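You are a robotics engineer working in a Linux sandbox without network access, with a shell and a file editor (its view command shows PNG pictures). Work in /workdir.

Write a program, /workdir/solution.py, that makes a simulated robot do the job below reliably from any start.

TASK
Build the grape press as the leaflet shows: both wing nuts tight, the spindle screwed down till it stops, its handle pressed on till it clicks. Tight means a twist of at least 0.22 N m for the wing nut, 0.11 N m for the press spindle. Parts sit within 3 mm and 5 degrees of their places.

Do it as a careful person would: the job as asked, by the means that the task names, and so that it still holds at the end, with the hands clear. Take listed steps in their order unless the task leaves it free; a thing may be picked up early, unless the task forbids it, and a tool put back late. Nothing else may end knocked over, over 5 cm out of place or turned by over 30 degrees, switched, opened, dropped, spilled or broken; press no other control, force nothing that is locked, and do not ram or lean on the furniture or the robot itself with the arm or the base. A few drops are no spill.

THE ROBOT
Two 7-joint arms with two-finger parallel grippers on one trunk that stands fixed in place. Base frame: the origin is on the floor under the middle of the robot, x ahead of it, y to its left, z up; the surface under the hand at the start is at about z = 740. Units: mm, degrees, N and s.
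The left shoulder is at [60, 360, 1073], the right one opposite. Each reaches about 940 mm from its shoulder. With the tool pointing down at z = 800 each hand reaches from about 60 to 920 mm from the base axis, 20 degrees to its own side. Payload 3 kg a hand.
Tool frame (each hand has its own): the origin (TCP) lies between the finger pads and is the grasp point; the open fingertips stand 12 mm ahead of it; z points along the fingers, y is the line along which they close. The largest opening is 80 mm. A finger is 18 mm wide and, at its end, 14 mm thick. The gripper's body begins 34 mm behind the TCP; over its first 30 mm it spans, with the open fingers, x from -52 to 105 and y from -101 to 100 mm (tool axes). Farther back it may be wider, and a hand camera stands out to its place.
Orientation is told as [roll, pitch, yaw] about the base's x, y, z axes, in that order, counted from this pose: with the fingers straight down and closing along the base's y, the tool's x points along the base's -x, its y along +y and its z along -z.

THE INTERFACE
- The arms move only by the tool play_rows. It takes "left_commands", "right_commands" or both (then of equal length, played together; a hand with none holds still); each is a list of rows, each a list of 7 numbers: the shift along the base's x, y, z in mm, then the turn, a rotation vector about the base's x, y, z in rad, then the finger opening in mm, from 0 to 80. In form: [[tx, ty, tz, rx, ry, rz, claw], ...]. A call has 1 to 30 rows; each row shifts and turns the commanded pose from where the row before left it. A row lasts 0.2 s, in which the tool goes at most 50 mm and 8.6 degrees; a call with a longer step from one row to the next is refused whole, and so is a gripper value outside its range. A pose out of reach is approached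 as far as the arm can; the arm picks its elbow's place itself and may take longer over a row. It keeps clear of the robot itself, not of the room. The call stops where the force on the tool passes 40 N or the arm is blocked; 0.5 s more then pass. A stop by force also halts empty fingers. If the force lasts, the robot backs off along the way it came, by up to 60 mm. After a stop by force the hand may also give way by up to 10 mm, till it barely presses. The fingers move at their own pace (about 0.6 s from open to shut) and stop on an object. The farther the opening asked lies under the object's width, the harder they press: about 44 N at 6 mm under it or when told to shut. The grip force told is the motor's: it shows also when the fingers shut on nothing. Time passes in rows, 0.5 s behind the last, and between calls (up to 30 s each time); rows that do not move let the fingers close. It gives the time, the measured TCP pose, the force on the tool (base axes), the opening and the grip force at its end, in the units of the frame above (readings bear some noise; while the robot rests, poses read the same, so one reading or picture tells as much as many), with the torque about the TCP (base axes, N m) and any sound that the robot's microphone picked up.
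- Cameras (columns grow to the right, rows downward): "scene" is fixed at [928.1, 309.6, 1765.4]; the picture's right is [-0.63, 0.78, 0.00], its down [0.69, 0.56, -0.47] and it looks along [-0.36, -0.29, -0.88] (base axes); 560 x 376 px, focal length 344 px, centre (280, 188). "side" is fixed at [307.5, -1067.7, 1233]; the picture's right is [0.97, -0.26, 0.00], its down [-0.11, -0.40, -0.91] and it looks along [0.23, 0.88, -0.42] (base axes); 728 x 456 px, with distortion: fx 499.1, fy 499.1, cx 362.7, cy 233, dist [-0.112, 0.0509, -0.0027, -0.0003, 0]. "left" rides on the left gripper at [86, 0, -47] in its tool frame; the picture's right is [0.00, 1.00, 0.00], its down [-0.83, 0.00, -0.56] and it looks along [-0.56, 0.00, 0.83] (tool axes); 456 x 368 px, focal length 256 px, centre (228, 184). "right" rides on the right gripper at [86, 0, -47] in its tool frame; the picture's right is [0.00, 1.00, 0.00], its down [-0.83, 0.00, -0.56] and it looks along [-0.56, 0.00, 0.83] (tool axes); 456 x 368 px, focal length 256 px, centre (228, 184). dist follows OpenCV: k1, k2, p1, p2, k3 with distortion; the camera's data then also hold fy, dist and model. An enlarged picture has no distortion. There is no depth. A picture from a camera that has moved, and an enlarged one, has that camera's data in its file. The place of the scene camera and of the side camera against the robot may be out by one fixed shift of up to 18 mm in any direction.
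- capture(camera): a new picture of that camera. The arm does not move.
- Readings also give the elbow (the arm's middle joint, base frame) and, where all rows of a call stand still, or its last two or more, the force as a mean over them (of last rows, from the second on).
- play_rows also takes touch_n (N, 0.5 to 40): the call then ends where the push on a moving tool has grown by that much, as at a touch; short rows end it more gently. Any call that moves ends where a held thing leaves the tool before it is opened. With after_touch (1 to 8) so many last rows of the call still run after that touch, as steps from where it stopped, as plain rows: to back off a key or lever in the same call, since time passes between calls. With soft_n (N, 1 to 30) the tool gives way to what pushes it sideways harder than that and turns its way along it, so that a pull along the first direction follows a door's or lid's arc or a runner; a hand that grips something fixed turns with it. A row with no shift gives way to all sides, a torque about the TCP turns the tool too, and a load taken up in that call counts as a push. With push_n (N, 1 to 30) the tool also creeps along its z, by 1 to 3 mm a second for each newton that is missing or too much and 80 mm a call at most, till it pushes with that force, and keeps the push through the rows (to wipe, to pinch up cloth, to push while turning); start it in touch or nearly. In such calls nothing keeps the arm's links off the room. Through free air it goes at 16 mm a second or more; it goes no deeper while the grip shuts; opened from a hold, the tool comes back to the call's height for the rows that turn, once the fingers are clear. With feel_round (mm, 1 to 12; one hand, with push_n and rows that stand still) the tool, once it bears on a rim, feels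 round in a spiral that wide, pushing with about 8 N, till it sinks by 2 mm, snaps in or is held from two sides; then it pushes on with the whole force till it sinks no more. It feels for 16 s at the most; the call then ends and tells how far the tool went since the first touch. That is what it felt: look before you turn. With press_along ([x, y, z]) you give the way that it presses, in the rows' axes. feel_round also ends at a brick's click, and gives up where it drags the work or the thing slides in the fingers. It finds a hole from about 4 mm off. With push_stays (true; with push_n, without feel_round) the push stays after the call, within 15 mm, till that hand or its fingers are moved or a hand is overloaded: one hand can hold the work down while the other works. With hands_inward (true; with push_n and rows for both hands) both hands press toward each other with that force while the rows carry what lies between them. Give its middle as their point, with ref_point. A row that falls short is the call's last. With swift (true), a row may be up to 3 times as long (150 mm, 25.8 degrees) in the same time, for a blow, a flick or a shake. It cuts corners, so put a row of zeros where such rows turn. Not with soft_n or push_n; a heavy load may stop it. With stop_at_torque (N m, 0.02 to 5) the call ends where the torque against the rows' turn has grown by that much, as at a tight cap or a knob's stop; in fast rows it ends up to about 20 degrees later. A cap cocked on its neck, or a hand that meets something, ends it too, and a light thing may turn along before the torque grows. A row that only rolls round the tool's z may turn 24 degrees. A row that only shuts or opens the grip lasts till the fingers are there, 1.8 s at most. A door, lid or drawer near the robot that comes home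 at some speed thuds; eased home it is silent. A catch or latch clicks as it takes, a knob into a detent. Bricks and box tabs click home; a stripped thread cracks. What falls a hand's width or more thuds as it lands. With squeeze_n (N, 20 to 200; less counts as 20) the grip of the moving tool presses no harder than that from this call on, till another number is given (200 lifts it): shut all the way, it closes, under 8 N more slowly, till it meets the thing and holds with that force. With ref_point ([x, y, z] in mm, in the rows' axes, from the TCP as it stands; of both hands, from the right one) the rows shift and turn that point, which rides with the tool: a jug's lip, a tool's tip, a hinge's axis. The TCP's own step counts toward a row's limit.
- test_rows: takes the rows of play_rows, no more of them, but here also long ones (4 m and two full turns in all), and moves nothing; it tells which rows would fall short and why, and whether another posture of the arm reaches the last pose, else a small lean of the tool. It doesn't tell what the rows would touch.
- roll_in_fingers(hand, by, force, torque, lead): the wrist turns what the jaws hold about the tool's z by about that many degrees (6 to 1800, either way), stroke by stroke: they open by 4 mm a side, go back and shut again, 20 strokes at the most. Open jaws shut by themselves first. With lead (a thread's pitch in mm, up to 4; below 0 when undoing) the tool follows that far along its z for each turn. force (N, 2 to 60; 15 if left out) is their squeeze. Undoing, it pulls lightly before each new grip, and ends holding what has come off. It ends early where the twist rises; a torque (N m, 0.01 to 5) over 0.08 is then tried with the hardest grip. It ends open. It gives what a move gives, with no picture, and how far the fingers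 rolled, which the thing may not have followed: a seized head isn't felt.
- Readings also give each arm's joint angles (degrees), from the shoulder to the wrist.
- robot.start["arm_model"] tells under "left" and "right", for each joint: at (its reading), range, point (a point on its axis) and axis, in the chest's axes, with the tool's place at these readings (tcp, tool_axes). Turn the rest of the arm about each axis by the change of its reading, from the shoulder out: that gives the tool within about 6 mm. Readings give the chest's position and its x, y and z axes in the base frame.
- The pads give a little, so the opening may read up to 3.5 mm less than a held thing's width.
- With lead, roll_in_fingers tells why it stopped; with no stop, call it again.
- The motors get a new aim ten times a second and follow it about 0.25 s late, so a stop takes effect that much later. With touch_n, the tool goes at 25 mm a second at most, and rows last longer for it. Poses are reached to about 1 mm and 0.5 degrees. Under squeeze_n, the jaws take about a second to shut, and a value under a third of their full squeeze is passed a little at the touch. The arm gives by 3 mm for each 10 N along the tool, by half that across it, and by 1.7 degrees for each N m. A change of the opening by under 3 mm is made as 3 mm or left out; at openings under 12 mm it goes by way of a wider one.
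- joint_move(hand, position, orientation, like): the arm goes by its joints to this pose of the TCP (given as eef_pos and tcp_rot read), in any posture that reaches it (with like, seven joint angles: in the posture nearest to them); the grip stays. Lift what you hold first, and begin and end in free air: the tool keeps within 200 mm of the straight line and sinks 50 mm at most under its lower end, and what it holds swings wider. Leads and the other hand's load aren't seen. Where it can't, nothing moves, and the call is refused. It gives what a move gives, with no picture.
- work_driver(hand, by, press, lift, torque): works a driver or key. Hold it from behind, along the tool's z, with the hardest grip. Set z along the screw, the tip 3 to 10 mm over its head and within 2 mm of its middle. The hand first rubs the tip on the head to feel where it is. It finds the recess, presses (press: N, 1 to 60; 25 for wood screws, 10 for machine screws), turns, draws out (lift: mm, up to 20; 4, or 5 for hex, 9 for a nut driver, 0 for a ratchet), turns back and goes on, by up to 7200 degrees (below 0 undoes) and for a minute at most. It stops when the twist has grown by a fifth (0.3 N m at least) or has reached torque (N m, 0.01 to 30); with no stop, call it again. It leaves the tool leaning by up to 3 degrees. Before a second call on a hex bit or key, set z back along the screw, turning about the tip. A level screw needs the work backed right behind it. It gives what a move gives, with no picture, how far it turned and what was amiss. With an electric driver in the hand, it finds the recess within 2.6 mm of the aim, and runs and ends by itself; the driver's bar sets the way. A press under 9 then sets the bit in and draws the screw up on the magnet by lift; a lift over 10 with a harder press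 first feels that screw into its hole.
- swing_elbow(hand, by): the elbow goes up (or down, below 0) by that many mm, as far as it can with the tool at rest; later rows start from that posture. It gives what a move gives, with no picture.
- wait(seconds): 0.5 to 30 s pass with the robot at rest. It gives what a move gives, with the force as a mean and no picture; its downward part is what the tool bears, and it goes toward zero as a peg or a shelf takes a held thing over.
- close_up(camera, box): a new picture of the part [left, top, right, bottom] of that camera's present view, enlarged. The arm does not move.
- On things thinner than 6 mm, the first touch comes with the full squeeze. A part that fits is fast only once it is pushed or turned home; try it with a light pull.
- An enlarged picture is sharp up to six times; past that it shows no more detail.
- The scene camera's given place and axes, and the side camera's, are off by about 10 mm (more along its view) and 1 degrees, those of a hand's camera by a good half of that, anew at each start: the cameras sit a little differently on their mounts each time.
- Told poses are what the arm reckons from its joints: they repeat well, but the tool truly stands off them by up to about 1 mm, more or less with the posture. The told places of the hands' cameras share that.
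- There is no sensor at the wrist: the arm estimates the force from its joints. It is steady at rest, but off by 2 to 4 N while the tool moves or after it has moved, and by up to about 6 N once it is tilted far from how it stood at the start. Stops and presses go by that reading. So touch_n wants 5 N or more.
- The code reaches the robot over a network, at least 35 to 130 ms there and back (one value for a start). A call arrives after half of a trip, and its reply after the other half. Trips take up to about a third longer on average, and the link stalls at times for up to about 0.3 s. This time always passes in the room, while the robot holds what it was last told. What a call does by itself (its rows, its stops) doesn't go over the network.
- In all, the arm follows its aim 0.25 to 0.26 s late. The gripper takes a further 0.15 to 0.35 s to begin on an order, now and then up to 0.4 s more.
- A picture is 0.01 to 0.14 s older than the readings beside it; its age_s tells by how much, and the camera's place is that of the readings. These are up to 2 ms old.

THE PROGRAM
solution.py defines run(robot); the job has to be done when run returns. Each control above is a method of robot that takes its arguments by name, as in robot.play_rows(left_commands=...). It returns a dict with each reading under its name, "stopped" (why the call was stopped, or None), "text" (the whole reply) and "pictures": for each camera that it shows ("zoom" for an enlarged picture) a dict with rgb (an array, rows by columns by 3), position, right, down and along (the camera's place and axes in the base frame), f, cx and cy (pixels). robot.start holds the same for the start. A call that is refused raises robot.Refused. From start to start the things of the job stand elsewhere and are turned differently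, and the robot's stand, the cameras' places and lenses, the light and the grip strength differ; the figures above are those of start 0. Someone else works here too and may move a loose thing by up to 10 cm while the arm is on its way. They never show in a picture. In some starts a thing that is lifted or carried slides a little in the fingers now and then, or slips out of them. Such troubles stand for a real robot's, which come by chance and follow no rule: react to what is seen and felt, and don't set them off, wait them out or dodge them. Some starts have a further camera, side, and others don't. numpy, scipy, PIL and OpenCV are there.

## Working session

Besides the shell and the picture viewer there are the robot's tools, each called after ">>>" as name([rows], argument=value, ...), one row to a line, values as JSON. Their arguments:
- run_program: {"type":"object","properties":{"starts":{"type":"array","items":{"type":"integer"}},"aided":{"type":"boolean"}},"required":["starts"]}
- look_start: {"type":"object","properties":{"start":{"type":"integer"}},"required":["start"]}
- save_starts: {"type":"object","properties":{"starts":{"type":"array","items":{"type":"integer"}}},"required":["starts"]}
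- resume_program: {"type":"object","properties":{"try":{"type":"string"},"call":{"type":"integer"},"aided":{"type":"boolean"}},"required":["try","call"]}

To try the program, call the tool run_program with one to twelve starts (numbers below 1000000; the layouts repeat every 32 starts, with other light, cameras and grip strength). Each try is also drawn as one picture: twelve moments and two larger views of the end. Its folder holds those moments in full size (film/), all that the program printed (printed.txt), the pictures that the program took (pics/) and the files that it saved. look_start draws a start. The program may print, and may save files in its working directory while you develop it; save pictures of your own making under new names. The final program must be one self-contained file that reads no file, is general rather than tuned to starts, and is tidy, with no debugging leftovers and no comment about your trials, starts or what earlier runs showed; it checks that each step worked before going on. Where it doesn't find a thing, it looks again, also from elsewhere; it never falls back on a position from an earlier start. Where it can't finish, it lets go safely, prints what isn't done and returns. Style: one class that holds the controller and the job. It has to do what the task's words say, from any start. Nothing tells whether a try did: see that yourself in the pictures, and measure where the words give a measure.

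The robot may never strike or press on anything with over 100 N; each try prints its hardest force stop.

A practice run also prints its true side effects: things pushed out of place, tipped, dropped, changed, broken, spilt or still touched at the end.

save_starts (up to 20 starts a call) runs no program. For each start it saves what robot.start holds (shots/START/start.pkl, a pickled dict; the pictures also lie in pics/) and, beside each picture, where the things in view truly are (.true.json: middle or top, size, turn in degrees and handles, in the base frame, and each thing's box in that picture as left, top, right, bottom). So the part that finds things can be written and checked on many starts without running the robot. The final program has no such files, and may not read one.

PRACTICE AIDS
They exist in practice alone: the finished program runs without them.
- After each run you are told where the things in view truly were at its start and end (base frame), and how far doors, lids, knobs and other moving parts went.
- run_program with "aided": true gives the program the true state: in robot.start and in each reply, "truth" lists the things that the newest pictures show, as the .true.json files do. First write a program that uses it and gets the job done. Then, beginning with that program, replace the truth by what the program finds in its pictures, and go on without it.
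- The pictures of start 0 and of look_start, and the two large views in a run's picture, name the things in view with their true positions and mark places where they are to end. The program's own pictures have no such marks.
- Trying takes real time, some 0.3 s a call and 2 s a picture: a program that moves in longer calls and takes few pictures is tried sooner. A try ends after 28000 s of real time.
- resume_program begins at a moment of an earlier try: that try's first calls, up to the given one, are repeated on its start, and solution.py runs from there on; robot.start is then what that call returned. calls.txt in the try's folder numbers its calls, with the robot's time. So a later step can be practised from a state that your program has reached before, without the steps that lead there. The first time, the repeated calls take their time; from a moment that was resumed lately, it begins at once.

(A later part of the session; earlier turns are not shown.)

```bash
cd /workdir && cat src/a_geom.py src/b_shapes.py src/e_arm.py
```

```text
from functools import cache, partial
from itertools import islice, product
from types import SimpleNamespace as Item

import cv2
import numpy as np
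from scipy import ndimage
from scipy.spatial import ConvexHull, cKDTree
from scipy.spatial.transform import Rotation

# Rigid frames are 4 x 4 matrices; lengths are in mm, angles in degrees.


def shift(x, y=0.0, z=0.0):
    frame = np.eye(4)
    frame[:3, 3] = x if np.ndim(x) else (x, y, z)
    return frame


def spin(rotvec):
    frame = np.eye(4)
    frame[:3, :3] = Rotation.from_rotvec(rotvec).as_matrix()
    return frame


def turn(axis, degrees):
    return spin(np.radians(degrees) * np.eye(3)["xyz".index(axis)])


def inverse(frame):
    back = np.eye(4)
    back[:3, :3] = frame[:3, :3].T
    back[:3, 3] = -frame[:3, :3].T @ frame[:3, 3]
    return back


def carry(frame, points):
    return np.asarray(points, float) @ frame[:3, :3].T + frame[:3, 3]


def rotvec_of(frame):
    return Rotation.from_matrix(frame[:3, :3]).as_rotvec()


def angle_between(a, b):
    return np.degrees(np.linalg.norm(rotvec_of(a @ inverse(b))))


def gap_between(a, b):
    return np.linalg.norm(a[:3, 3] - b[:3, 3])


def tilt_of(frame):
    return np.degrees(np.arccos(np.clip(frame[2, 2], -1, 1)))


def heading(vector):
    return np.degrees(np.arctan2(vector[1], vector[0]))


def unit(vectors):
    vectors = np.asarray(vectors, float)
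    return vectors / np.sqrt(np.einsum("...i,...i", vectors, vectors) + 1e-18)[..., None]


def wrap(degrees, period=360.0):
    return (degrees + period / 2) % period - period / 2


def nudged(frame, change, pivot):
    """The frame shifted by change[:3] and turned by change[3:] (rad) about a point."""
    return shift(pivot + change[:3]) @ spin(change[3:]) @ shift(-pivot) @ frame


# Shapes are unions of convex solids.  They carry samples of the edges that a camera can
# see (place, direction and the normals of the two faces that meet there).


def edge_samples(start, end, normal_a, normal_b, spacing, soft=False, lift=0.0):
    start, end = np.asarray(start, float), np.asarray(end, float)
    length = np.linalg.norm(end - start)
    count = max(1, round(length / spacing))
    rows = np.empty((count, 15))
    rows[:, 0:3] = start + ((np.arange(count) + 0.5) / count)[:, None] * (end - start)
    rows[:, 3:] = *unit(end - start), *unit(normal_a), *unit(normal_b), soft, lift, length / count
    return rows


def solid(points, paint, spacing=3.0, drawn=True):
    hull = ConvexHull(points)
    planes = hull.equations
    edges = [np.empty((0, 15))]
    for a, neighbours in enumerate(hull.neighbors if drawn else ()):
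        for b in neighbours[neighbours > a]:
            cosine = planes[a, :3] @ planes[b, :3]
            if cosine < 0.9999:
                ends = hull.points[np.intersect1d(hull.simplices[a], hull.simplices[b])]
                edges.append(edge_samples(*ends, planes[a, :3], planes[b, :3], spacing, cosine > 0.95))
    return Item(corners=hull.points[hull.vertices], faces=hull.points[hull.simplices], paint=paint,
                planes=np.unique(np.round(planes, 4) + 0.0, axis=0), edges=np.vstack(edges))


def slab(*levels):
    """Corners of a stack of rectangles, each given as (half x, half y, z)."""
    return np.array([(i * x, j * y, z) for x, y, z in levels for i in (-1, 1) for j in (-1, 1)], float)


def lathe(*levels, sides=24):
    """Corners of a stack of circles, each given as (radius, z)."""
    angles = np.arange(sides) * 2 * np.pi / sides
    return np.vstack([np.c_[r * np.cos(angles), r * np.sin(angles), np.full(sides, z)] for r, z in levels])


def outline(corners, paint, spacing=3.0, wall=None, lift=0.0):
    """The rim of a hole in a level face; with wall, a lower rim that shows where its wall does."""
    corners = np.asarray(corners, float)
    edges = []
    for start, end in zip(corners, np.roll(corners, -1, axis=0)):
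        inward = unit(corners.mean(0) - (start + end) / 2)
        normal = (0, 0, 1) if wall is None else inward * wall + (0, 0, 1 - abs(wall))
        edges.append(edge_samples(start, end, normal, normal, spacing, lift=lift))
    return Item(corners=None, paint=paint, edges=np.vstack(edges))


def skin(pieces, spacing):
    """Points that cover the faces of the solids."""
    points = []
    for piece in pieces:
        for face in piece.faces:
            steps = int(np.linalg.norm(face - np.roll(face, 1, axis=0), axis=1).max() / spacing) + 2
            i, j = np.triu_indices(steps + 1)
            points.append(np.c_[i, j - i, steps - j] @ face / steps)
    points = np.vstack(points)
    corners = np.vstack([piece.corners for piece in pieces])
    _, first = np.unique(np.round(points / spacing), axis=0, return_index=True)
    return np.vstack([points[first], corners])


def shape(*pieces, spacing=3.0):
    solids = [piece for piece in pieces if piece.corners is not None]
    corners = np.vstack([piece.corners for piece in solids])
    middle = (corners.min(0) + corners.max(0)) / 2
    return Item(solids=solids, corners=corners, middle=middle, skin=skin(solids, spacing),
                radius=np.linalg.norm(corners - middle, axis=1).max(),
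                edges=np.vstack([piece.edges for piece in pieces]),
                paint=np.concatenate([np.full(len(piece.edges), piece.paint) for piece in pieces]),
                planes=np.vstack([piece.planes for piece in solids]),
                starts=np.cumsum([0] + [len(piece.planes) for piece in solids])[:-1])


def hidden_by(body, points, eye):
    """Which points (in the shape's frame) the shape hides from the eye."""
    normals, offsets = body.planes[:, :3], body.planes[:, 3]
    outside = points @ normals.T + offsets + 0.25
    rate = (eye - points) @ normals.T
    crossing = -outside / np.where(np.abs(rate) < 1e-6, 1e-6, rate)
    enters = np.maximum.reduceat(np.where(rate < -1e-6, crossing, 0.0), body.starts, axis=1)
    leaves = np.minimum.reduceat(np.where(rate < -1e-6, 1.0, crossing), body.starts, axis=1)
    return (np.maximum(enters, 0) < np.minimum(leaves, 1)).any(axis=1)


def depth_in(body, points):
    """How deep points (in the shape's frame) lie inside the shape; below zero outside it."""
    outside = points @ body.planes[:, :3].T + body.planes[:, 3]
    return -np.maximum.reduceat(outside, body.starts, axis=1).min(axis=1)


# The things of the job.  Each has its origin in the middle of its foot and z up.

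PAPER, OAK, RED, IRON, BROWN, STEEL, BENCH, ANY = range(8)
BENCH_Z = 740.0
ROD_Y, ROD_STEP, ROD_TOP = 98.0, 114.5, 183.0
PLATEAU_Z, SOCKET_RADIUS, SOCKET_FLOOR = 63.7, 50.0, 42.0
RACK_FLOOR = 12.0


def base_shape():
    pieces = [solid(slab((59.7, 119.8, 16.5), (59.7, 119.8, 34.5)), OAK, 5),
              solid(lathe((72, 34.5), (81, 44), (81, 53)), RED, drawn=False),
              solid(lathe((67.8, 44), (67.8, PLATEAU_Z), sides=8), RED, drawn=False),
              solid(slab((4, 5, 27), (4, 5, 40)) + (-108, 0, 0), RED, drawn=False),
              solid(slab((16, 5, 37), (16, 5, 47)) + (-94, 0, 0), RED, drawn=False),
              outline(lathe((81, 53.3), sides=64), RED, 5), outline(lathe((76.9, 53.3), sides=64), RED, 5),
              outline(lathe((67.8, PLATEAU_Z), sides=8), RED)]
    for side in (-1, 1):
        rod = (0, side * ROD_Y, 0)
        pieces += [solid(slab((84.7, 19.7, 0), (84.7, 19.7, 16.5)) + (0, side * 90, 0), OAK, 5),
                   solid(lathe((8, 34.5), (8, ROD_STEP)) + rod, ANY),
                   solid(lathe((4, ROD_STEP), (4, ROD_TOP - 1.4), (2.8, ROD_TOP)) + rod, ANY, 2)]
    mouth = slab((8.3, 16.3, PLATEAU_Z))[[0, 1, 3, 2]] + (SOCKET_RADIUS, 0, 0)
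    return shape(*pieces, *[outline(carry(turn("z", 22.5 + 45 * k), mouth), RED) for k in range(8)], spacing=4)


def hoop_shape():
    segment = lathe((55.8, 0), (55.8, 16), (60, 0), (60, 16), sides=30).reshape(4, 30, 3)[:, :2].reshape(-1, 3)
    pieces = [solid(carry(turn("z", 12 * k), segment), IRON, drawn=False) for k in range(30)]
    for radius, outward in ((59.9, 1), (55.8, -1)):
        for z, up in ((0.2, -1), (15.8, 1)):
            ring = lathe((radius, z), sides=96)
            edges = [edge_samples(a, b, (0, 0, up), outward * (a + b) * (1, 1, 0), 4)
                     for a, b in zip(ring, np.roll(ring, -1, axis=0))]
            pieces.append(Item(corners=None, paint=IRON, edges=np.vstack(edges)))
    return shape(*pieces, *[solid(slab((4, 11.8, 0.5), (4, 11.8, 15.2)) + (0, side * 70, 0), IRON, 2) for side in (-1, 1)])


def nut_shape():
    wing = [(7, 1.5), (13.7, 4.5), (19.1, 11.2), (19.1, 17.9), (15.1, 21.1), (10.8, 19), (6.5, 11)]
    return shape(solid(lathe((9, 0), (7.5, 12)), STEEL, 1.5), outline(lathe((4.3, 12)), STEEL),
                 *[solid([(side * x, y, z) for x, z in wing for y in (-2, 2)], STEEL, 1.5) for side in (-1, 1)], spacing=2)


def handle_shape():
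    pieces = [solid(lathe((12, 0), (12, 18), (10, 20)), RED, 2)]
    for side in (-1, 1):
        arm = shift(0, 0, 11.7) @ turn("y", 90 * side)
        pieces += [solid(carry(arm, lathe((3.8, 10), (3.8, 42))), RED, 2),
                   solid(carry(arm, lathe((3.8, 42), (7, 45), (7, 52), (3.8, 55))), RED, 2)]
    return shape(*pieces)


def leaflet_shape():
    sheet = carry(turn("y", 29), slab((0.6, 210, 0), (0.6, 210, 300)))
    behind = [(x, y, z) for x, z in ((2, 0), (190, 0), (147, 261)) for y in (-209, 209)]
    return shape(solid(sheet, PAPER, 10), solid(behind, PAPER, drawn=False), spacing=8)


SHAPES = {
    "base": base_shape(),
    "leaflet": leaflet_shape(),
    "rack": shape(solid(slab((98, 63, 0), (98, 63, RACK_FLOOR)), BROWN, 5),
                  *[solid(slab((99, 5, RACK_FLOOR), (99, 5, 27.5)) + (0, y, 0), BROWN, 5) for y in (-53, -27, 27, 53)], spacing=4),
    "stand": shape(solid(slab((34.8, 34.8, 0), (34.8, 34.8, 12.2)), BROWN), solid(lathe((14, 12.2), (14, 39.5)), BROWN, 2),
                   outline(lathe((8.9, 39.5)), BROWN), outline(lathe((7.5, 38)), BROWN, wall=0.5, lift=1.5)),
    "stave": shape(solid(slab((13.6, 5.6, 0), (15, 7, 1.4), (15, 7, 79)), OAK, 2),
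                   solid(slab((15, 3, 79), (15, 3, 90), (12, 1.4, 95)), OAK, 2)),
    "ram": shape(solid(lathe((39, 0), (41, 2), (41, 12), sides=40), OAK), solid(lathe((16, 12), (11, 22)), OAK),
                 solid(lathe((11, 22), (11, 74)), OAK), solid(lathe((12, 74), (12, 82)), STEEL)),
    "hoop": hoop_shape(),
    "sleeve": shape(solid(lathe((10.5, 0), (11.5, 1), (11.5, 35), (10.5, 36)), RED, 2), outline(lathe((5.8, 36)), RED),
                    outline(lathe((4.6, 34.8)), RED, wall=0.5, lift=1.2)),
    "beam": shape(solid(slab((116, 17, 0), (116, 17, 18)), OAK), solid(lathe((13.2, 18), (13.2, 24)), ANY),
                  outline(lathe((8.8, 24)), ANY), *[outline(lathe((4.7, 18)) + (x, 0, 0), ANY) for x in (-ROD_Y, ROD_Y)]),
    "nut": nut_shape(),
    "spindle": shape(solid(lathe((6.7, 0), (6.7, 58)), STEEL, 2), solid(lathe((13.5, 58), (13.5, 74)), STEEL, 2),
                     solid(lathe((5, 74), (5, 86)), STEEL, 2)),
    "handle": handle_shape(),
}
COUNTS = {"stave": 8, "sleeve": 2, "nut": 2}
FIXTURES = ("base", "leaflet", "rack", "stand")


# The hand and the arm.

DOWN = np.diag([-1.0, 1.0, -1.0, 1.0])
HANDS = ("left", "right")
SIDE = {"left": 1, "right": -1}
CAMERA, SIGHT = np.array([86.0, 0, -47]), np.array([-0.56, 0, 0.83])
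# The arm gives by this many degrees for each N m.
GIVE = 1.7


def tool_frame(position, yaw=0.0, pitch=0.0):
    """The tool with its fingers down, pitched and then turned about the upright."""
    return shift(position) @ turn("z", yaw) @ turn("y", pitch) @ DOWN


def tool_for_camera(position, yaw, pitch):
    """The tool's frame that puts its camera at a place."""
    return tool_frame(position, yaw, pitch) @ shift(-CAMERA)


def tool_for_sight(target, distance, yaw, pitch):
    """The tool's frame whose camera looks at a point from a distance."""
    return tool_frame(target, yaw, pitch) @ shift(-CAMERA - distance * SIGHT)


def hand_boxes(opening):
    """The hand as boxes in the tool's frame: lowest and highest corner of each."""
    half = opening / 2
    finger = [((-9, half, -7), (9, half + 14.5, 11.8)), ((-10, half + 2, -16), (10, half + 20, -7)),
              ((-11, half + 2, -35), (11, half + 26.5, -16))]
    other = [((low[0], -high[1], low[2]), (high[0], -low[1], high[2])) for low, high in finger]
    body = [((-20, -101, -64), (20, 101, -34)), ((-32, -104, -130), (32, 104, -64)), ((-52, -16, -84), (-20, 16, -44)),
            ((73, -14, -85), (110, 14, -48)), ((30, -7, -100), (73, 7, -68)), ((-52, -92, -160), (62, 92, -108)),
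            ((-65, -65, -270), (65, 65, -160))]
    return np.array(finger + other + body, float)


def finger_shapes():
    """What one finger hides from the hand's camera, for each side, with the jaws shut."""
    pad = [(x, y, z) for x in (-9.5, 9.5) for y in (0.3, 15) for z in (-7, 11.5)]
    root = [(x, y, z) for x in (-11, 11) for y, z in ((3, -7), (15, -7), (10, -35), (27, -35), (27, -24))]
    return {side: shape(*[solid(np.multiply(part, (1, side, 1)), ANY, drawn=False) for part in (pad, root)], spacing=20)
            for side in (-1, 1)}


FINGERS = finger_shapes()


def box_distance(points, boxes):
    """Distance of the nearest point to each box; below zero inside it."""
    beyond = np.abs(points[:, None] - boxes.mean(axis=1)) - (boxes[:, 1] - boxes[:, 0]) / 2
    return (np.linalg.norm(np.maximum(beyond, 0), axis=2) + np.minimum(beyond.max(axis=2), 0)).min(axis=0, initial=999)


def box_corners(boxes):
    choice = np.array([(i, j, k) for i in (0, 1) for j in (0, 1) for k in (0, 1)])
    return boxes[:, choice, np.arange(3)]


def arm_of(model, chest):
    tool = shift(np.add(model["tcp"], chest))
    tool[:3, :3] = Rotation.from_matrix(np.transpose(model["tool_axes"])).as_matrix()
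    points = np.add(model["point"], chest)
    return Item(at=np.radians(model["at"]), limits=np.radians(model["range"]), points=points, axes=unit(model["axis"]),
                tool=tool, shoulder=points[0])


def arm_pose(arm, joints):
    """At these joint angles (rad): the tool's frame, its Jacobian (in 300 mm and rad), and the joints' points and axes."""
    turns = Rotation.from_rotvec(arm.axes * (joints - arm.at)[:, None]).as_matrix()
    rotation, offset, axes, points = np.eye(3), np.zeros(3), [], []
    for point, axis, step in zip(arm.points, arm.axes, turns):
        axes.append(rotation @ axis)
        points.append(rotation @ point + offset)
        rotation = rotation @ step
        offset = points[-1] - rotation @ point
    frame = shift(rotation @ arm.tool[:3, 3] + offset)
    frame[:3, :3] = rotation @ arm.tool[:3, :3]
    return frame, np.r_[np.cross(axes, frame[:3, 3] - points).T / 300, np.transpose(axes)], points, axes


def lean_and_yaw(frame):
    """The tool's orientation as a yaw followed by a lean about a level axis (rotation vector)."""
    axis = np.cross((0, 0, -1), frame[:3, 2])
    lean = unit(axis) * np.arctan2(np.linalg.norm(axis), -frame[2, 2])
    return lean, heading(-(spin(-lean) @ frame)[:3, 0])


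def bearing(arm, frame):
    """Direction from the shoulder to the wrist."""
    return heading(carry(frame, (0, 0, -207)) - arm.shoulder)


def posture_for(arm, side, frame, margin=6.0):
    """Joint angles (rad) of an easy posture that reaches the frame, or None."""
    if np.linalg.norm(carry(frame, (0, 0, -207)) - arm.shoulder) > 810:
        return None
    toward = bearing(arm, frame)
    roll = wrap(side * (lean_and_yaw(frame)[1] - toward) + 45) - 45
    joints = np.radians([-side * toward, 20, 0, 110, 0, 50, roll])
    low, high = arm.limits[:, 0] + np.radians(margin), arm.limits[:, 1] - np.radians(margin)
    low[3] = np.radians(31)
    for _ in range(40):
        joints = np.clip(joints, low, high)
        now, jacobian = arm_pose(arm, joints)[:2]
        miss = np.r_[(frame[:3, 3] - now[:3, 3]) / 300, rotvec_of(frame @ inverse(now))]
        if np.abs(miss).max() < 0.002:
            return joints
        step = jacobian.T @ np.linalg.solve(jacobian @ jacobian.T + 0.001 * np.eye(6), miss)
        joints = joints + step / max(1, np.abs(step).max() / 0.4)
    return None


def path(start, end, stride, yaw_near=0.0, arm=None):
    """Frames from start to end, at most a stride and 8 degrees apart: in a straight line, or on an arc
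    round an arm's shoulder.  Of the ways to turn, the change of yaw nearest to yaw_near is taken."""
    centre, sweep = (arm.shoulder, wrap(bearing(arm, end) - bearing(arm, start))) if arm else (np.zeros(3), 0.0)
    end = nudged(end, np.radians([0, 0, 0, 0, 0, -sweep]), centre)
    (lean_a, yaw_a), (lean_b, yaw_b) = lean_and_yaw(start), lean_and_yaw(end)
    yaw = yaw_near + wrap(yaw_b - yaw_a - yaw_near)

    def frame_at(t):
        frame = tool_frame((0, 0, 0), yaw_a + t * yaw)
        frame = shift(start[:3, 3] + t * (end[:3, 3] - start[:3, 3])) @ spin(lean_a + t * (lean_b - lean_a)) @ frame
        return nudged(frame, np.radians([0, 0, 0, 0, 0, t * sweep]), centre)

    samples = [frame_at(t) for t in np.linspace(0, 1, 9)]
    pace = max(max(gap_between(a, b) / stride, angle_between(a, b) / 8) for a, b in zip(samples, samples[1:]))
    count = max(1, int(np.ceil(8 * pace)))
    return [frame_at(k / count) for k in range(1, count + 1)]


def rows_of(start, frames, opening):
    return [[*map(float, b[:3, 3] - a[:3, 3]), *map(float, rotvec_of(b @ inverse(a))), float(opening)]
            for a, b in zip([start] + frames, frames)]
```

```bash
cd /workdir && cat src/f_plan.py src/h_job.py src/z_dev.py
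```

```text
# Grips, and the room that the hand has for them.

ROUND = tuple(range(0, 360, 15))
# For each kind, best first: the spot between the pads, the yaws of the jaws, the width, and the
# steepest pitch at which the grip serves to mount the part.
GRIPS = {
    "stave": [((0, 0, 68), (0, 180), 14, 23), ((0, 0, 64), (90, 270), 30, -1), ((0, 0, 91), (0, 180), 6, 16),
              *[((0, 0, z), yaws, width, -1) for z in (45, 22, 6) for yaws, width in (((0, 180), 14), ((90, 270), 30))],
              ((0, 0, 86), (90, 270), 30, -1)],
    "ram": [((0, 0, 64), ROUND, 22, 16), ((0, 0, 46), ROUND, 22, -1)],
    "hoop": [((0, 73, 10), (90, 270), 8, 16), ((0, -73, 10), (90, 270), 8, 16),
             *[(carry(turn("z", yaw), (0, 58, 10)), (yaw, yaw + 180), 5, -1) for yaw in (45, 90, 135, 225, 270, 315)]],
    "sleeve": [((0, 0, 32), ROUND, 23, 53), ((0, 0, 20), ROUND, 23, -1)],
    "beam": [((0, 0, 12), (0, 180), 34, 16), ((25, 0, 12), (0, 180), 34, 8), ((-25, 0, 12), (0, 180), 34, 8),
             *[((x, 0, 12), (0, 180), 34, -1) for x in (50, -50, 80, -80)]],
    "nut": [((0, 0, 15), (90, 270), 38, 8), ((0, 0, 9), (0, 180, -25, 25, 155, 205), 18, 8),
            *[((x, 0, 14), (0, 180), 4, -1) for x in (19, -19)], ((0, 0, 12), ROUND, 38, -1)],
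    "spindle": [((0, 0, 67), ROUND, 27, 53), ((0, 0, 42), ROUND, 13, -1), ((0, 0, 20), ROUND, 13, -1)],
    "handle": [((0, 0, 12), (0, 180), 24, 0), ((0, 0, 12), (-25, 25, 155, 205), 24, -1),
               *[((x, 0, 12), (0, 180), width, -1) for x, width in ((27, 8), (-27, 8), (49, 14), (-49, 14))]],
}
# The yaws by which a kind looks the same.
ALIKE = {"ram": ROUND, "sleeve": ROUND, "spindle": ROUND}
MARGINS, CELL, CORNER, CELLS = (3, 6, 12, 21), 1.5, np.array([-200.0, -1100.0]), np.array([1000, 1470])


def box_skin(boxes, spacing):
    points = []
    for low, high in boxes:
        counts = np.ceil((high - low) / spacing).astype(int)
        steps = np.indices(counts + 1).reshape(3, -1).T
        points.append(low + steps[((steps == 0) | (steps == counts)).any(axis=1)] * (high - low) / counts)
    return np.vstack(points)


@cache
def hand_skin(opening):
    """Points on the fingers and on the rest of the hand."""
    boxes = hand_boxes(opening)
    return box_skin(boxes[:6], 4), box_skin(boxes[6:], 8)


def wrist_skin(arm, joints):
    """Points on the underside of the wrist and of the forearm, which bulges to the robot's middle."""
    points, axes = arm_pose(arm, joints)[2:]
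    back, inward = -axes[4] * np.sign(axes[4] @ (points[5] - points[3])), axes[5] * -np.sign(arm.axes[5, 1] * arm.shoulder[1])
    balls = np.array([(0, -15, 52), (0, 30, 52), (0, 70, 54), (60, 90, 42), (120, 92, 36), (180, 65, 42), (225, 25, 55), (270, 0, 60)])
    middles = points[5] + balls[:, :1] * back + balls[:, 1:2] * inward
    return (middles[:, None] + balls[:, 2, None, None] * lathe((1, 0), (0.87, -0.5), (0.5, -0.87), (0, -1), sides=12)).reshape(-1, 3)


def cells_of(points):
    return tuple(np.clip(np.round((points[:, :2] - CORNER) / CELL).astype(int), 0, CELLS - 1).T)


def relief_of(things):
    """For each margin, a map of the heights that keep that far from the things."""
    top = np.zeros(CELLS, np.uint16)
    for thing in things:
        points = carry(thing.frame, SHAPES[thing.kind].skin)
        np.maximum.at(top, cells_of(points), np.uint16(10 * points[:, 2]))
    maps = []
    for inner, margin in zip((0, *MARGINS), MARGINS):
        top = cv2.dilate(top, cv2.getStructuringElement(cv2.MORPH_ELLIPSE, (2 * round((margin - inner) / CELL) + 1,) * 2))
        maps.append(np.maximum(top / np.float32(10) + np.float32(margin / 2), np.float32(BENCH_Z + 1.2)))
    return maps


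def headroom(heights, points):
    return (points[:, 2] - heights[cells_of(points)]).min()


def hand_headroom(relief, tool, opening, grade=0):
    """How far the hand stays over a relief, with the margins of a grade from 0 to 2."""
    fingers, body = hand_skin(opening)
    return min(headroom(relief[grade], carry(tool, fingers)), headroom(relief[grade + 1], carry(tool, body) - (0, 0, 2)))


def lean_of(tool):
    return 180 - tilt_of(tool)


@cache
def all_grips(kind):
    return [Item(frame=tool_frame(spot, yaw, pitch), width=width, pitch=abs(pitch), mounts=abs(pitch) <= steepest, cost=4 * min(rank, 1 + rank / 3))
            for rank, (spot, yaws, width, steepest) in enumerate(GRIPS[kind]) for yaw in yaws for pitch in np.arange(-180, 180, 7.5)]


def hand_passes(frame, kind, grip, opening):
    """Whether the open hand can come straight down to a grip on a thing, and leave it so."""
    points = carry(frame, SHAPES[kind].skin[::2])
    boxes, back = hand_boxes(opening), inverse(frame @ grip)
    return all(box_distance(carry(back, points - (0, 0, rise)), boxes).min() > 0.5 for rise in (8, 20, 35, 55))


def grip_with_room(thing, grip, relief):
    """The grip with an opening that there is room for, raised as far as that takes; or None."""
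    for spare in (16, 9):
        tool = thing.frame @ grip.frame @ shift(0, 0, -2)
        rise = max(0.0, 0.01 - hand_headroom(relief, tool, grip.width + spare))
        raised = inverse(thing.frame) @ shift(0, 0, rise) @ tool
        spot = carry(inverse(raised), grip.frame[:3, 3])
        if abs(spot[0]) < 7.5 and abs(spot[1]) < 2 and spot[2] < 9.6:
            gaps = box_distance(carry(inverse(raised), SHAPES[thing.kind].skin), hand_boxes(grip.width + 3))
            if gaps[:6].min() > 0 and gaps[6:].min() > 3 and hand_passes(thing.frame, thing.kind, raised, grip.width + spare):
                cost = grip.cost + 0.15 * rise + 0.3 * (16 - spare)
                return Item(**{**vars(grip), "frame": raised, "opening": grip.width + spare, "cost": cost})
    return None


def free_spots(relief, bench, radius):
    """Places on the bench with room for a thing, and how much more room each has."""
    room = cv2.distanceTransform(np.uint8(relief[0] < BENCH_Z + 2), cv2.DIST_L2, 3) * CELL
    spots = np.mgrid[bench[0, 0]:bench[1, 0]:25, bench[0, 1]:bench[1, 1]:25].reshape(2, -1).T
    spare = np.minimum(room[cells_of(spots)], inside_by(bench, spots) - 20) - radius
    return spots[spare > 15], spare[spare > 15]


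def tidied(kind, frame):
    """The same pose told in a standard way: parts with like ends have the upper end as their top,
    and round parts have their x axis level."""
    if kind in ("hoop", "sleeve") and frame[2, 2] < -0.1:
        frame = frame @ nudged(np.eye(4), np.radians([0, 0, 0, 0, 180, 0]), SHAPES[kind].middle)
    if kind in ALIKE:
        level = np.cross(frame[:3, 2], (0, 0, 1) if tilt_of(frame) > 20 else (0, -1, 0))
        frame = frame @ turn("z", heading(level @ frame[:3, :3]))
    return frame


def skin_of(thing):
    return carry(thing.frame, SHAPES[thing.kind].skin)


def neighbours(thing, others, reach):
    """Those of the others that come within a reach of a thing, nearest first."""
    tree = cKDTree(skin_of(thing))
    gaps = [tree.query(skin_of(other), distance_upper_bound=reach)[0].min() for other in others]
    return [others[k] for k in np.argsort(gaps) if gaps[k] < reach and others[k] is not thing]


def catches_on(points, other, margin):
    """Whether points that are lifted straight up come within a margin of a thing that they are now clear of."""
    points = points[~near_to(other, points, margin + 1)]
    return any(near_to(other, points + (0, 0, rise), margin).any() for rise in range(5, 75, 5))


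def slides_free(points, slide, others):
    """Whether points slide without going into any of the things."""
    for other in others:
        clear = points[~near_to(other, points, -0.5)]
        if any(near_to(other, clear + share * slide, -1.0).any() for share in (0.15, 0.4, 0.7, 1.0)):
            return False
    return True


def ways_out(thing, fixed, loose):
    """Level slides, shortest first, after which a thing can be lifted clear of all that hangs over it."""
    points, near = skin_of(thing)[::2], neighbours(thing, fixed, 60)
    if not any(catches_on(points, other, 2.5) for other in near):
        return [np.zeros(3)]
    others = near + neighbours(thing, loose, 60)
    slides = (length * turn("z", yaw)[:3, 0] for length in (8, 16, 28, 44, 64) for yaw in range(0, 360, 30))
    return list(islice((slide for slide in slides if not any(catches_on(points + slide, other, 4) for other in near)
                        and slides_free(points, slide, others)), 4))


def touches_on(thing):
    """Frames in which the shut fingertips bear on the top of a thing, near its middle first."""
    points, middle = skin_of(thing), carry(thing.frame, probes_of(thing.kind).inner.mean(axis=0))
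    tops = points[points[:, 2] > points[:, 2].max() - 15]
    spots = tops[np.unique(np.round((tops - middle)[:, :2] / 9), axis=0, return_index=True)[1]]
    for spot, yaw in product(sorted(spots, key=lambda spot: np.linalg.norm((spot - middle)[:2])), range(0, 360, 30)):
        aside = np.abs(carry(inverse(tool_frame(spot, yaw)), tops)[:, :2]) - (9, 14.5)
        under, well_under = (tops[aside.max(axis=1) < -inset, 2].max(initial=0) for inset in (-2, 4))
        if well_under > under - 1:
            yield tool_frame((*spot[:2], under + 11.8), yaw)


# The steps of the leaflet.  For each kind: its places on the base, the thing that it is laid to, how high
# over its place it first meets the press, and how high the straight way down ends.
BEAM_Z = ROD_STEP + 36
RAM_TOP = PLATEAU_Z + 83
STEPS = {
    "stave": Item(places=[turn("z", 22.5 + 45 * k) @ shift(SOCKET_RADIUS, 0, SOCKET_FLOOR) @ turn("z", 90) for k in range(8)],
                  guide="base", entry=PLATEAU_Z - SOCKET_FLOOR, stop=0),
    "ram": Item(places=[shift(0, 0, PLATEAU_Z)], guide="base", entry=SOCKET_FLOOR + 95 - PLATEAU_Z, stop=0),
    "hoop": Item(places=[shift(0, 0, SOCKET_FLOOR + 79) @ turn("z", 90)], guide="base", entry=16, stop=0),
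    "sleeve": Item(places=[shift(0, y, ROD_STEP) for y in (-ROD_Y, ROD_Y)], guide="base", entry=ROD_TOP - ROD_STEP, stop=6.5),
    "beam": Item(places=[shift(0, 0, BEAM_Z) @ turn("z", 90)], guide="base", entry=ROD_TOP - BEAM_Z, stop=0),
    "nut": Item(places=[shift(0, y, BEAM_Z + 18) for y in (-ROD_Y, ROD_Y)], guide="base", entry=ROD_TOP - BEAM_Z - 18, stop=8),
    "spindle": Item(places=[shift(0, 0, RAM_TOP)], guide="beam", entry=BEAM_Z + 24 - RAM_TOP, stop=16.3),
    "handle": Item(places=[shift(0, 0, RAM_TOP + 74) @ turn("z", 90)], guide="beam", entry=12, stop=1.5),
}
# A thread is started by this turn in the grip that brought the part.
FIRST_STROKE = 50
# For the parts that are screwed: the height, width and opening of the grip, the thread's pitch, the turn
# of a stroke, and the twist (N m) to end with.
THREADS = {"nut": Item(spot=16, width=18, opening=47, pitch=1.3, stroke=180, torque=0.55),
           "spindle": Item(spot=67, width=27, opening=38, pitch=4.0, stroke=270, torque=0.25)}


def sits(kind, frame, place, rise=0.0):
    """Whether a part sits on its place, or over it by up to a rise."""
    local = inverse(place) @ tidied(kind, frame)
    yaw = wrap(heading(local[:, 0]), 180) * (kind in ("stave", "hoop", "beam"))
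    return np.hypot(*local[:2, 3]) < 2.8 and -2.8 < local[2, 3] < rise + 2.8 and max(tilt_of(local), abs(yaw)) < 5

    # Planning.

    def hold_cost(self, hand, tool, opening, relief, stroke=0):
        """What it costs to have a hand at a frame, to turn it there by a stroke and to lift it; inf where it can't be."""
        if lean_of(tool) > 61 or hand_headroom(relief, tool, opening) < -0.6:
            return np.inf
        body = carry(tool, hand_skin(opening)[1][::5])[:, :2]
        aside = min(np.linalg.norm(body - arm.shoulder[:2], axis=1).min() - (115 if side == hand else 140) for side, arm in self.arms.items())
        joints = self.posture(hand, tool)
        if joints is None or aside < 0:
            return np.inf
        wrist = wrist_skin(self.arms[hand], joints)
        if headroom(relief[1], wrist) < 5:
            return np.inf
        if any(self.posture(hand, shift(0, 0, rise) @ tool) is None for rise in (90, max(0, 1000 - tool[2, 3]))):
            return np.inf
        turned = joints if not stroke else self.posture(hand, nudged(tool, np.radians([0, 0, 0, 0, 0, -stroke]), tool[:3, 3]))
        if turned is None or abs(turned[6] - joints[6]) > np.pi:
            return np.inf
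        limits = np.degrees(np.abs(self.arms[hand].limits - np.array([joints, turned])[..., None]).min(axis=(0, 2)))
        strain = max(0, 25 - (limits - (0, 0, 0, 20, 0, 0, 0)).min())
        tight = sum(hand_headroom(relief, tool, opening, grade) < -0.6 for grade in (1, 2))
        balks = sum(side == hand and np.linalg.norm((frame - tool)[:2, 3]) < 30 and angle_between(frame, tool) < 25 for side, frame in self.balks)
        return 3 * tight + 0.2 * strain + 0.2 * max(0, 30 - headroom(relief[3], wrist)) + 0.1 * max(0, 60 - aside) + 15 * balks

    def picks(self, thing, suits, relief, slides):
        """The ways to pick a thing up with the grips that suit, each with the least that it costs; cheapest first."""
        if thing is self.held:
            yield from [Item(hand=self.hand, grip=thing.grip, slide=np.zeros(3), least=0, cost=0)] * bool(suits(thing.grip))
            return
        options = []
        for grip in filter(suits, all_grips(thing.kind)):
            tool = thing.frame @ grip.frame
            if tool[2, 2] < -0.49 and abs(tool[2, 1]) < 0.57:
                least = grip.cost + 0.12 * lean_of(tool) + 12 * abs(tool[2, 1])
                options += [(least + 2 * (hand != self.hand), hand, grip) for hand in HANDS
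                            if np.linalg.norm(carry(tool, (0, 0, -207)) - self.arms[hand].shoulder) < 810]
        for least, hand, grip in sorted(options, key=lambda option: option[0]):
            fitted = grip_with_room(thing, grip, relief)
            cost = self.hold_cost(hand, thing.frame @ fitted.frame, fitted.opening, relief) if fitted else np.inf
            for slide in slides * bool(cost < np.inf):
                if not slide.any() or self.hold_cost(hand, shift(slide) @ thing.frame @ fitted.frame, grip.width, relief) < np.inf:
                    yield Item(hand=hand, grip=fitted, slide=slide, least=least, cost=least + cost + fitted.cost - grip.cost)
                    break

    def best_move(self, kind, picks, seats, relief):
        """The cheapest of the picks together with a seat that it reaches, or None."""
        best, costs = Item(cost=np.inf), {}
        for pick in picks if seats else ():
            if pick.least + 1.5 + min(seat.cost for seat in seats) > best.cost:
                break
            opening = pick.grip.width + 9
            for seat in seats * hand_passes(seats[0].frame, kind, pick.grip.frame, opening):
                for yaw in seat.yaws:
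                    goal = seat.frame @ turn("z", yaw)
                    tool = goal @ pick.grip.frame
                    least = pick.cost + seat.cost + 0.12 * lean_of(tool)
                    if least + 0.5 < best.cost:
                        key = pick.hand, opening, (np.round(tool, 1) + 0.0).tobytes()
                        if key not in costs:
                            costs[key] = self.hold_cost(pick.hand, tool, opening - 1, relief, seat.stroke)
                        if least + costs[key] < best.cost and least + costs[key] + seat.onward() < best.cost:
                            best = Item(**{**vars(pick), "seat": seat, "goal": goal, "cost": least + costs[key] + seat.onward()})
        return best if best.cost < np.inf else None

    def open_places(self, kind):
        """The places on the press that still lack a part of this kind."""
        taken = [thing.frame[:2, 3] for thing in self.fixed if thing.kind == kind]
        places = [self.first("base").frame @ place for place in STEPS[kind].places]
        return [place for place in places if all(np.linalg.norm(place[:2, 3] - other) > 15 for other in taken)]

    def press_to_come(self, kind):
        """The parts that the press will have gained when the last one of a kind is due."""
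        kinds = list(STEPS)[:list(STEPS).index(kind) + (kind in COUNTS)]
        return [Item(kind=earlier, frame=place) for earlier in kinds for place in self.open_places(earlier)]

    def press_seats(self, kind):
        step = STEPS[kind]
        return [Item(place=place, frame=place @ shift(0, 0, step.stop), entry=step.entry - step.stop, cost=0, onward=lambda: 0,
                     yaws=ROUND if kind in ("nut", *ALIKE) else (0, 180), stroke=FIRST_STROKE * (kind in THREADS))
                for place in self.open_places(kind)]

    def mounting_hands(self, thing):
        """The hands that could take a part to the press, were it well placed for them."""
        grips = [Item(**{**vars(grip), "frame": grip.frame @ shift(0, 0, -2)}) for grip in all_grips(thing.kind)
                 if grip.mounts and grip.pitch < 16][:20]
        return [hand for hand in HANDS if self.best_move(thing.kind, [Item(hand=hand, grip=grip, least=0, cost=0) for grip in grips],
                                                         self.press_seats(thing.kind), self.relief(thing))]

    def bench_seats(self, thing, rest):
        """Free places on the bench where a thing can rest so, and from where a hand can take it on to the press."""
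        body, base = SHAPES[thing.kind], self.first("base").frame[:3, 3]
        relief = relief_of(self.things(thing) + self.press_to_come(thing.kind))
        hands = self.mounting_hands(thing) or HANDS
        middle = carry(rest, body.middle) * (1, 1, 0)
        spots, spare = free_spots(relief, self.bench, np.linalg.norm((carry(rest, body.corners) - middle)[:, :2], axis=1).max())
        reaches = np.array([np.linalg.norm(spots - self.arms[hand].shoulder[:2], axis=1) for hand in hands])
        strain = np.abs(reaches - 540).min(axis=0)
        from_press, from_here = (np.linalg.norm(spots - point[:2], axis=1) for point in (base, middle_of(thing)))
        costs = (0.1 * np.maximum(100 - spare, 0) + 0.006 * (from_press + from_here) + 0.02 * np.maximum(strain - 60, 0)
                 + 0.1 * np.maximum(230 - from_press, 0) + 0.2 * np.maximum(100 - from_here, 0) + 1000 * (strain > 200))
        costs += sum(100 * (np.linalg.norm(spots - spot, axis=1) < 100) for spot in self.shunned)
        grips = sorted(all_grips(thing.kind), key=lambda grip: max(lean_of(rest @ grip.frame), grip.pitch) + 3 * grip.cost
                       + 100 * abs((rest @ grip.frame)[2, 1]))[:2]

        def onward(frame):
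            fitted = filter(None, (grip_with_room(Item(kind=thing.kind, frame=frame), grip, relief) for grip in grips))
            return min([self.hold_cost(hand, frame @ grip.frame, grip.opening, relief) for grip in fitted for hand in hands] + [40])

        seats = []
        while len(seats) < 120 and costs.min(initial=1000) < 1000:
            spot = spots[costs.argmin()]
            for yaw in range(0, 360, 30):
                frame = shift(*spot, BENCH_Z) @ turn("z", yaw) @ shift(-middle) @ rest
                seats.append(Item(place=None, frame=frame, entry=0, cost=costs.min(), onward=cache(partial(onward, frame)), yaws=(0,), stroke=0))
            costs[np.linalg.norm(spots - spot, axis=1) < 90] = 1000
        return seats

    def plan(self, thing, mount):
        """The next move for a thing: to its place if that is asked for and can be, else to where it is better to take.
        None where it can't be picked up."""
        kind, relief = thing.kind, self.relief(thing)
        slides = ways_out(thing, self.fixed, self.loose) if thing is not self.held else []
        if mount:
            move = self.best_move(kind, self.picks(thing, lambda grip: grip.mounts, relief, slides), self.press_seats(kind), relief)
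            if move:
                return move
        rests = [tidied(kind, rest) for rest in probes_of(kind).rests if kind != "spindle" or 60 < tilt_of(rest) < 95]
        nearest = max(rests, key=lambda rest: rest[2, :3] @ thing.frame[2, :3])
        for rest in sorted((rest for rest in rests if rest is nearest or tilt_of(rest) < tilt_of(thing.frame) - 45), key=tilt_of):
            picks = list(islice(self.picks(thing, lambda grip: lean_of(rest @ grip.frame) < 61 and abs((rest @ grip.frame)[2, 1]) < 0.57,
                                           relief, slides), 12))
            move = picks and self.best_move(kind, picks, self.bench_seats(thing, rest), relief)
            if move:
                return move
        return None

    def ease_of(self, thing, others):
        """The least that it costs to pick a thing up from among some others."""
        picks = self.picks(thing, lambda grip: True, relief_of(others), ways_out(thing, self.fixed, []))
        return min((pick.cost for pick in islice(picks, 10)), default=np.inf)

    def gets_shut_in(self, thing):
        """Whether the growing press will make a part much harder to pick up."""
        if thing.shut_in is None:
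            later = self.ease_of(thing, self.fixed + self.press_to_come(thing.kind))
            thing.shut_in = later > 9 and later >= self.ease_of(thing, self.fixed) + 4
        return thing.shut_in

    def plan_drag(self, thing):
        """A move that drags a thing, under the shut fingertips, to where it can be picked up.  Or None."""
        relief, points, near = self.relief(thing), skin_of(thing), neighbours(thing, self.things(), 110)
        touches = list(islice(((hand, tool) for tool in touches_on(thing) for hand in HANDS
                               if self.hold_cost(hand, tool, 0, relief) < np.inf), 40))
        room = cv2.distanceTransform(np.uint8(relief[0] < points[:, 2].min() + 3), cv2.DIST_L2, 3) * CELL
        slides = [length * turn("z", yaw)[:3, 0] for length in (25, 45, 75) for yaw in range(0, 360, 20)]
        slides.sort(key=lambda slide: 0.15 * np.linalg.norm(slide) - np.minimum(room[cells_of(points + slide)], 40).mean())
        for slide in slides:
            ways = (touch for touch in touches if all(
                self.hold_cost(touch[0], shift(share * slide) @ touch[1], 0, relief) < np.inf for share in (1, 0.3, 0.6)))
            if inside_by(self.bench, points + slide).min() > 20 and slides_free(points, slide, near) and (way := next(ways, None)):
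                if self.ease_of(Item(kind=thing.kind, frame=shift(slide) @ thing.frame), self.fixed) < np.inf:
                    return Item(hand=way[0], grip=Item(frame=inverse(thing.frame) @ way[1], opening=0), slide=slide, seat=None)
        return None

    def move_toward(self, thing, due, depth):
        """The thing to move, with its move, so as to get on with a thing: itself, or what is in its way.  Or None."""
        close = neighbours(thing, self.loose, 110)
        in_way = [other for other in neighbours(thing, close, 60) if catches_on(skin_of(thing), other, 0)]
        if not in_way:
            move = self.plan(thing, thing.kind == due)
            if not move and depth and self.ease_of(thing, self.fixed) == np.inf:
                move = self.plan_drag(thing)
            if move:
                return thing, move
            if depth and self.ease_of(thing, self.fixed) < self.ease_of(thing, self.things(thing)):
                in_way = sorted(close, key=lambda other: self.ease_of(thing, [one for one in self.things(thing) if one is not other]))
        options = (self.move_toward(other, due, depth - 1) for other in in_way if depth and other.moves < 3)
        return next(filter(None, options), None)

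    def next_move(self, due):
        """The thing to move next, with its move, while parts of a kind are due.  Or None."""
        parts = [thing for thing in self.loose if thing.kind == due]
        for thing in sorted(filter(self.gets_shut_in, self.loose), key=lambda thing: thing.kind != due):
            option = self.move_toward(thing, due, 2)
            if option:
                return option
        options = list(filter(None, (self.move_toward(thing, due, 0) for thing in parts if tilt_of(thing.frame) < 20)))
        if options:
            return min(options, key=lambda option: option[1].cost + 5 * (option[1].hand != self.hand) + 30 * (option[1].seat.place is None))
        return next(filter(None, (self.move_toward(thing, due, depth) for depth in (0, 2) for thing in parts)), None)


import pickle, os, time, traceback  #D
def show(T): return '(%.1f %.1f %.1f y%.1f t%.1f)' % (*T[:3, 3], heading(T[:3, 0]) if tilt_of(T) < 45 else heading(T[:3, 2]), tilt_of(T))  #D
def delta(a, b, axes=None):  #D
    R = np.eye(3) if axes is None else axes[:3, :3]; p = a[:3, 3] if axes is None else axes[:3, 3]; D = b @ inverse(a)  #D
    return 'd[%.1f %.1f %.1f|%.1f %.1f %.1f]' % (*((carry(D, p) - p) @ R), *(np.degrees(rotvec_of(D)) @ R))  #D
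def _note(self, s):  #D
    with open('log.txt', 'a') as f: f.write('%d %.0f %s\n' % (getattr(self, 'calls', 0), self.reading['clock'], s))  #D
def _trace(self, control, arguments, reply):  #D
    self.calls = getattr(self, 'calls', 0) + 1  #D
    if control in ('capture', 'close_up'): return  #D
    a = {k: (len(v) if k.endswith('commands') else v) for k, v in arguments.items()}  #D
    with open('trace.txt', 'a') as f: f.write('%d %.1f %s %s | %s %s F%s T%s gap %s J%s | %s\n' % (self.calls, self.reading['clock'], control, a, self.read('eef_pos').tolist(), self.read('tcp_rot').tolist(), self.read('force').tolist(), self.read('ft_torque').tolist(), self.read('finger_gap'), self.read('joint angles').round().astype(int).tolist(), reply.get('stopped')))  #D
    with open('text.txt', 'a') as f: f.write('== %d\n%s\n' % (self.calls, '\n'.join(l for l in reply['text'].split('\n') if not l.startswith(('left_', 'right_', 'chest', 'clock')))))  #D
def _keep(self, name, views, *more):  #D
    os.makedirs('kept', exist_ok=True); pickle.dump((views, more, self.things()), open('kept/%d_%s.pkl' % (self.calls, name), 'wb'))  #D
def _save(self):  #D
    os.makedirs('state', exist_ok=True)  #D
    pickle.dump({k: v for k, v in vars(self).items() if k not in ('robot', 'mapped', 'reading')} | {'reading': {k: v for k, v in self.reading.items() if k != 'pictures'}, 'mapped': None}, open('state/%d.pkl' % self.calls, 'wb'))  #D
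def resumed(robot, tr, call):  #D
    j = PressBuilder.__new__(PressBuilder); j.__dict__.update(pickle.load(open(f'/workdir/runs/{tr}/state/{call}.pkl', 'rb'))); j.robot = robot; j.reading.update(robot.start); j.aim = getattr(j, 'aim', j.pose()); return j  #D
PressBuilder.note, PressBuilder.trace, PressBuilder.keep, PressBuilder.save = _note, _trace, _keep, _save  #D
```

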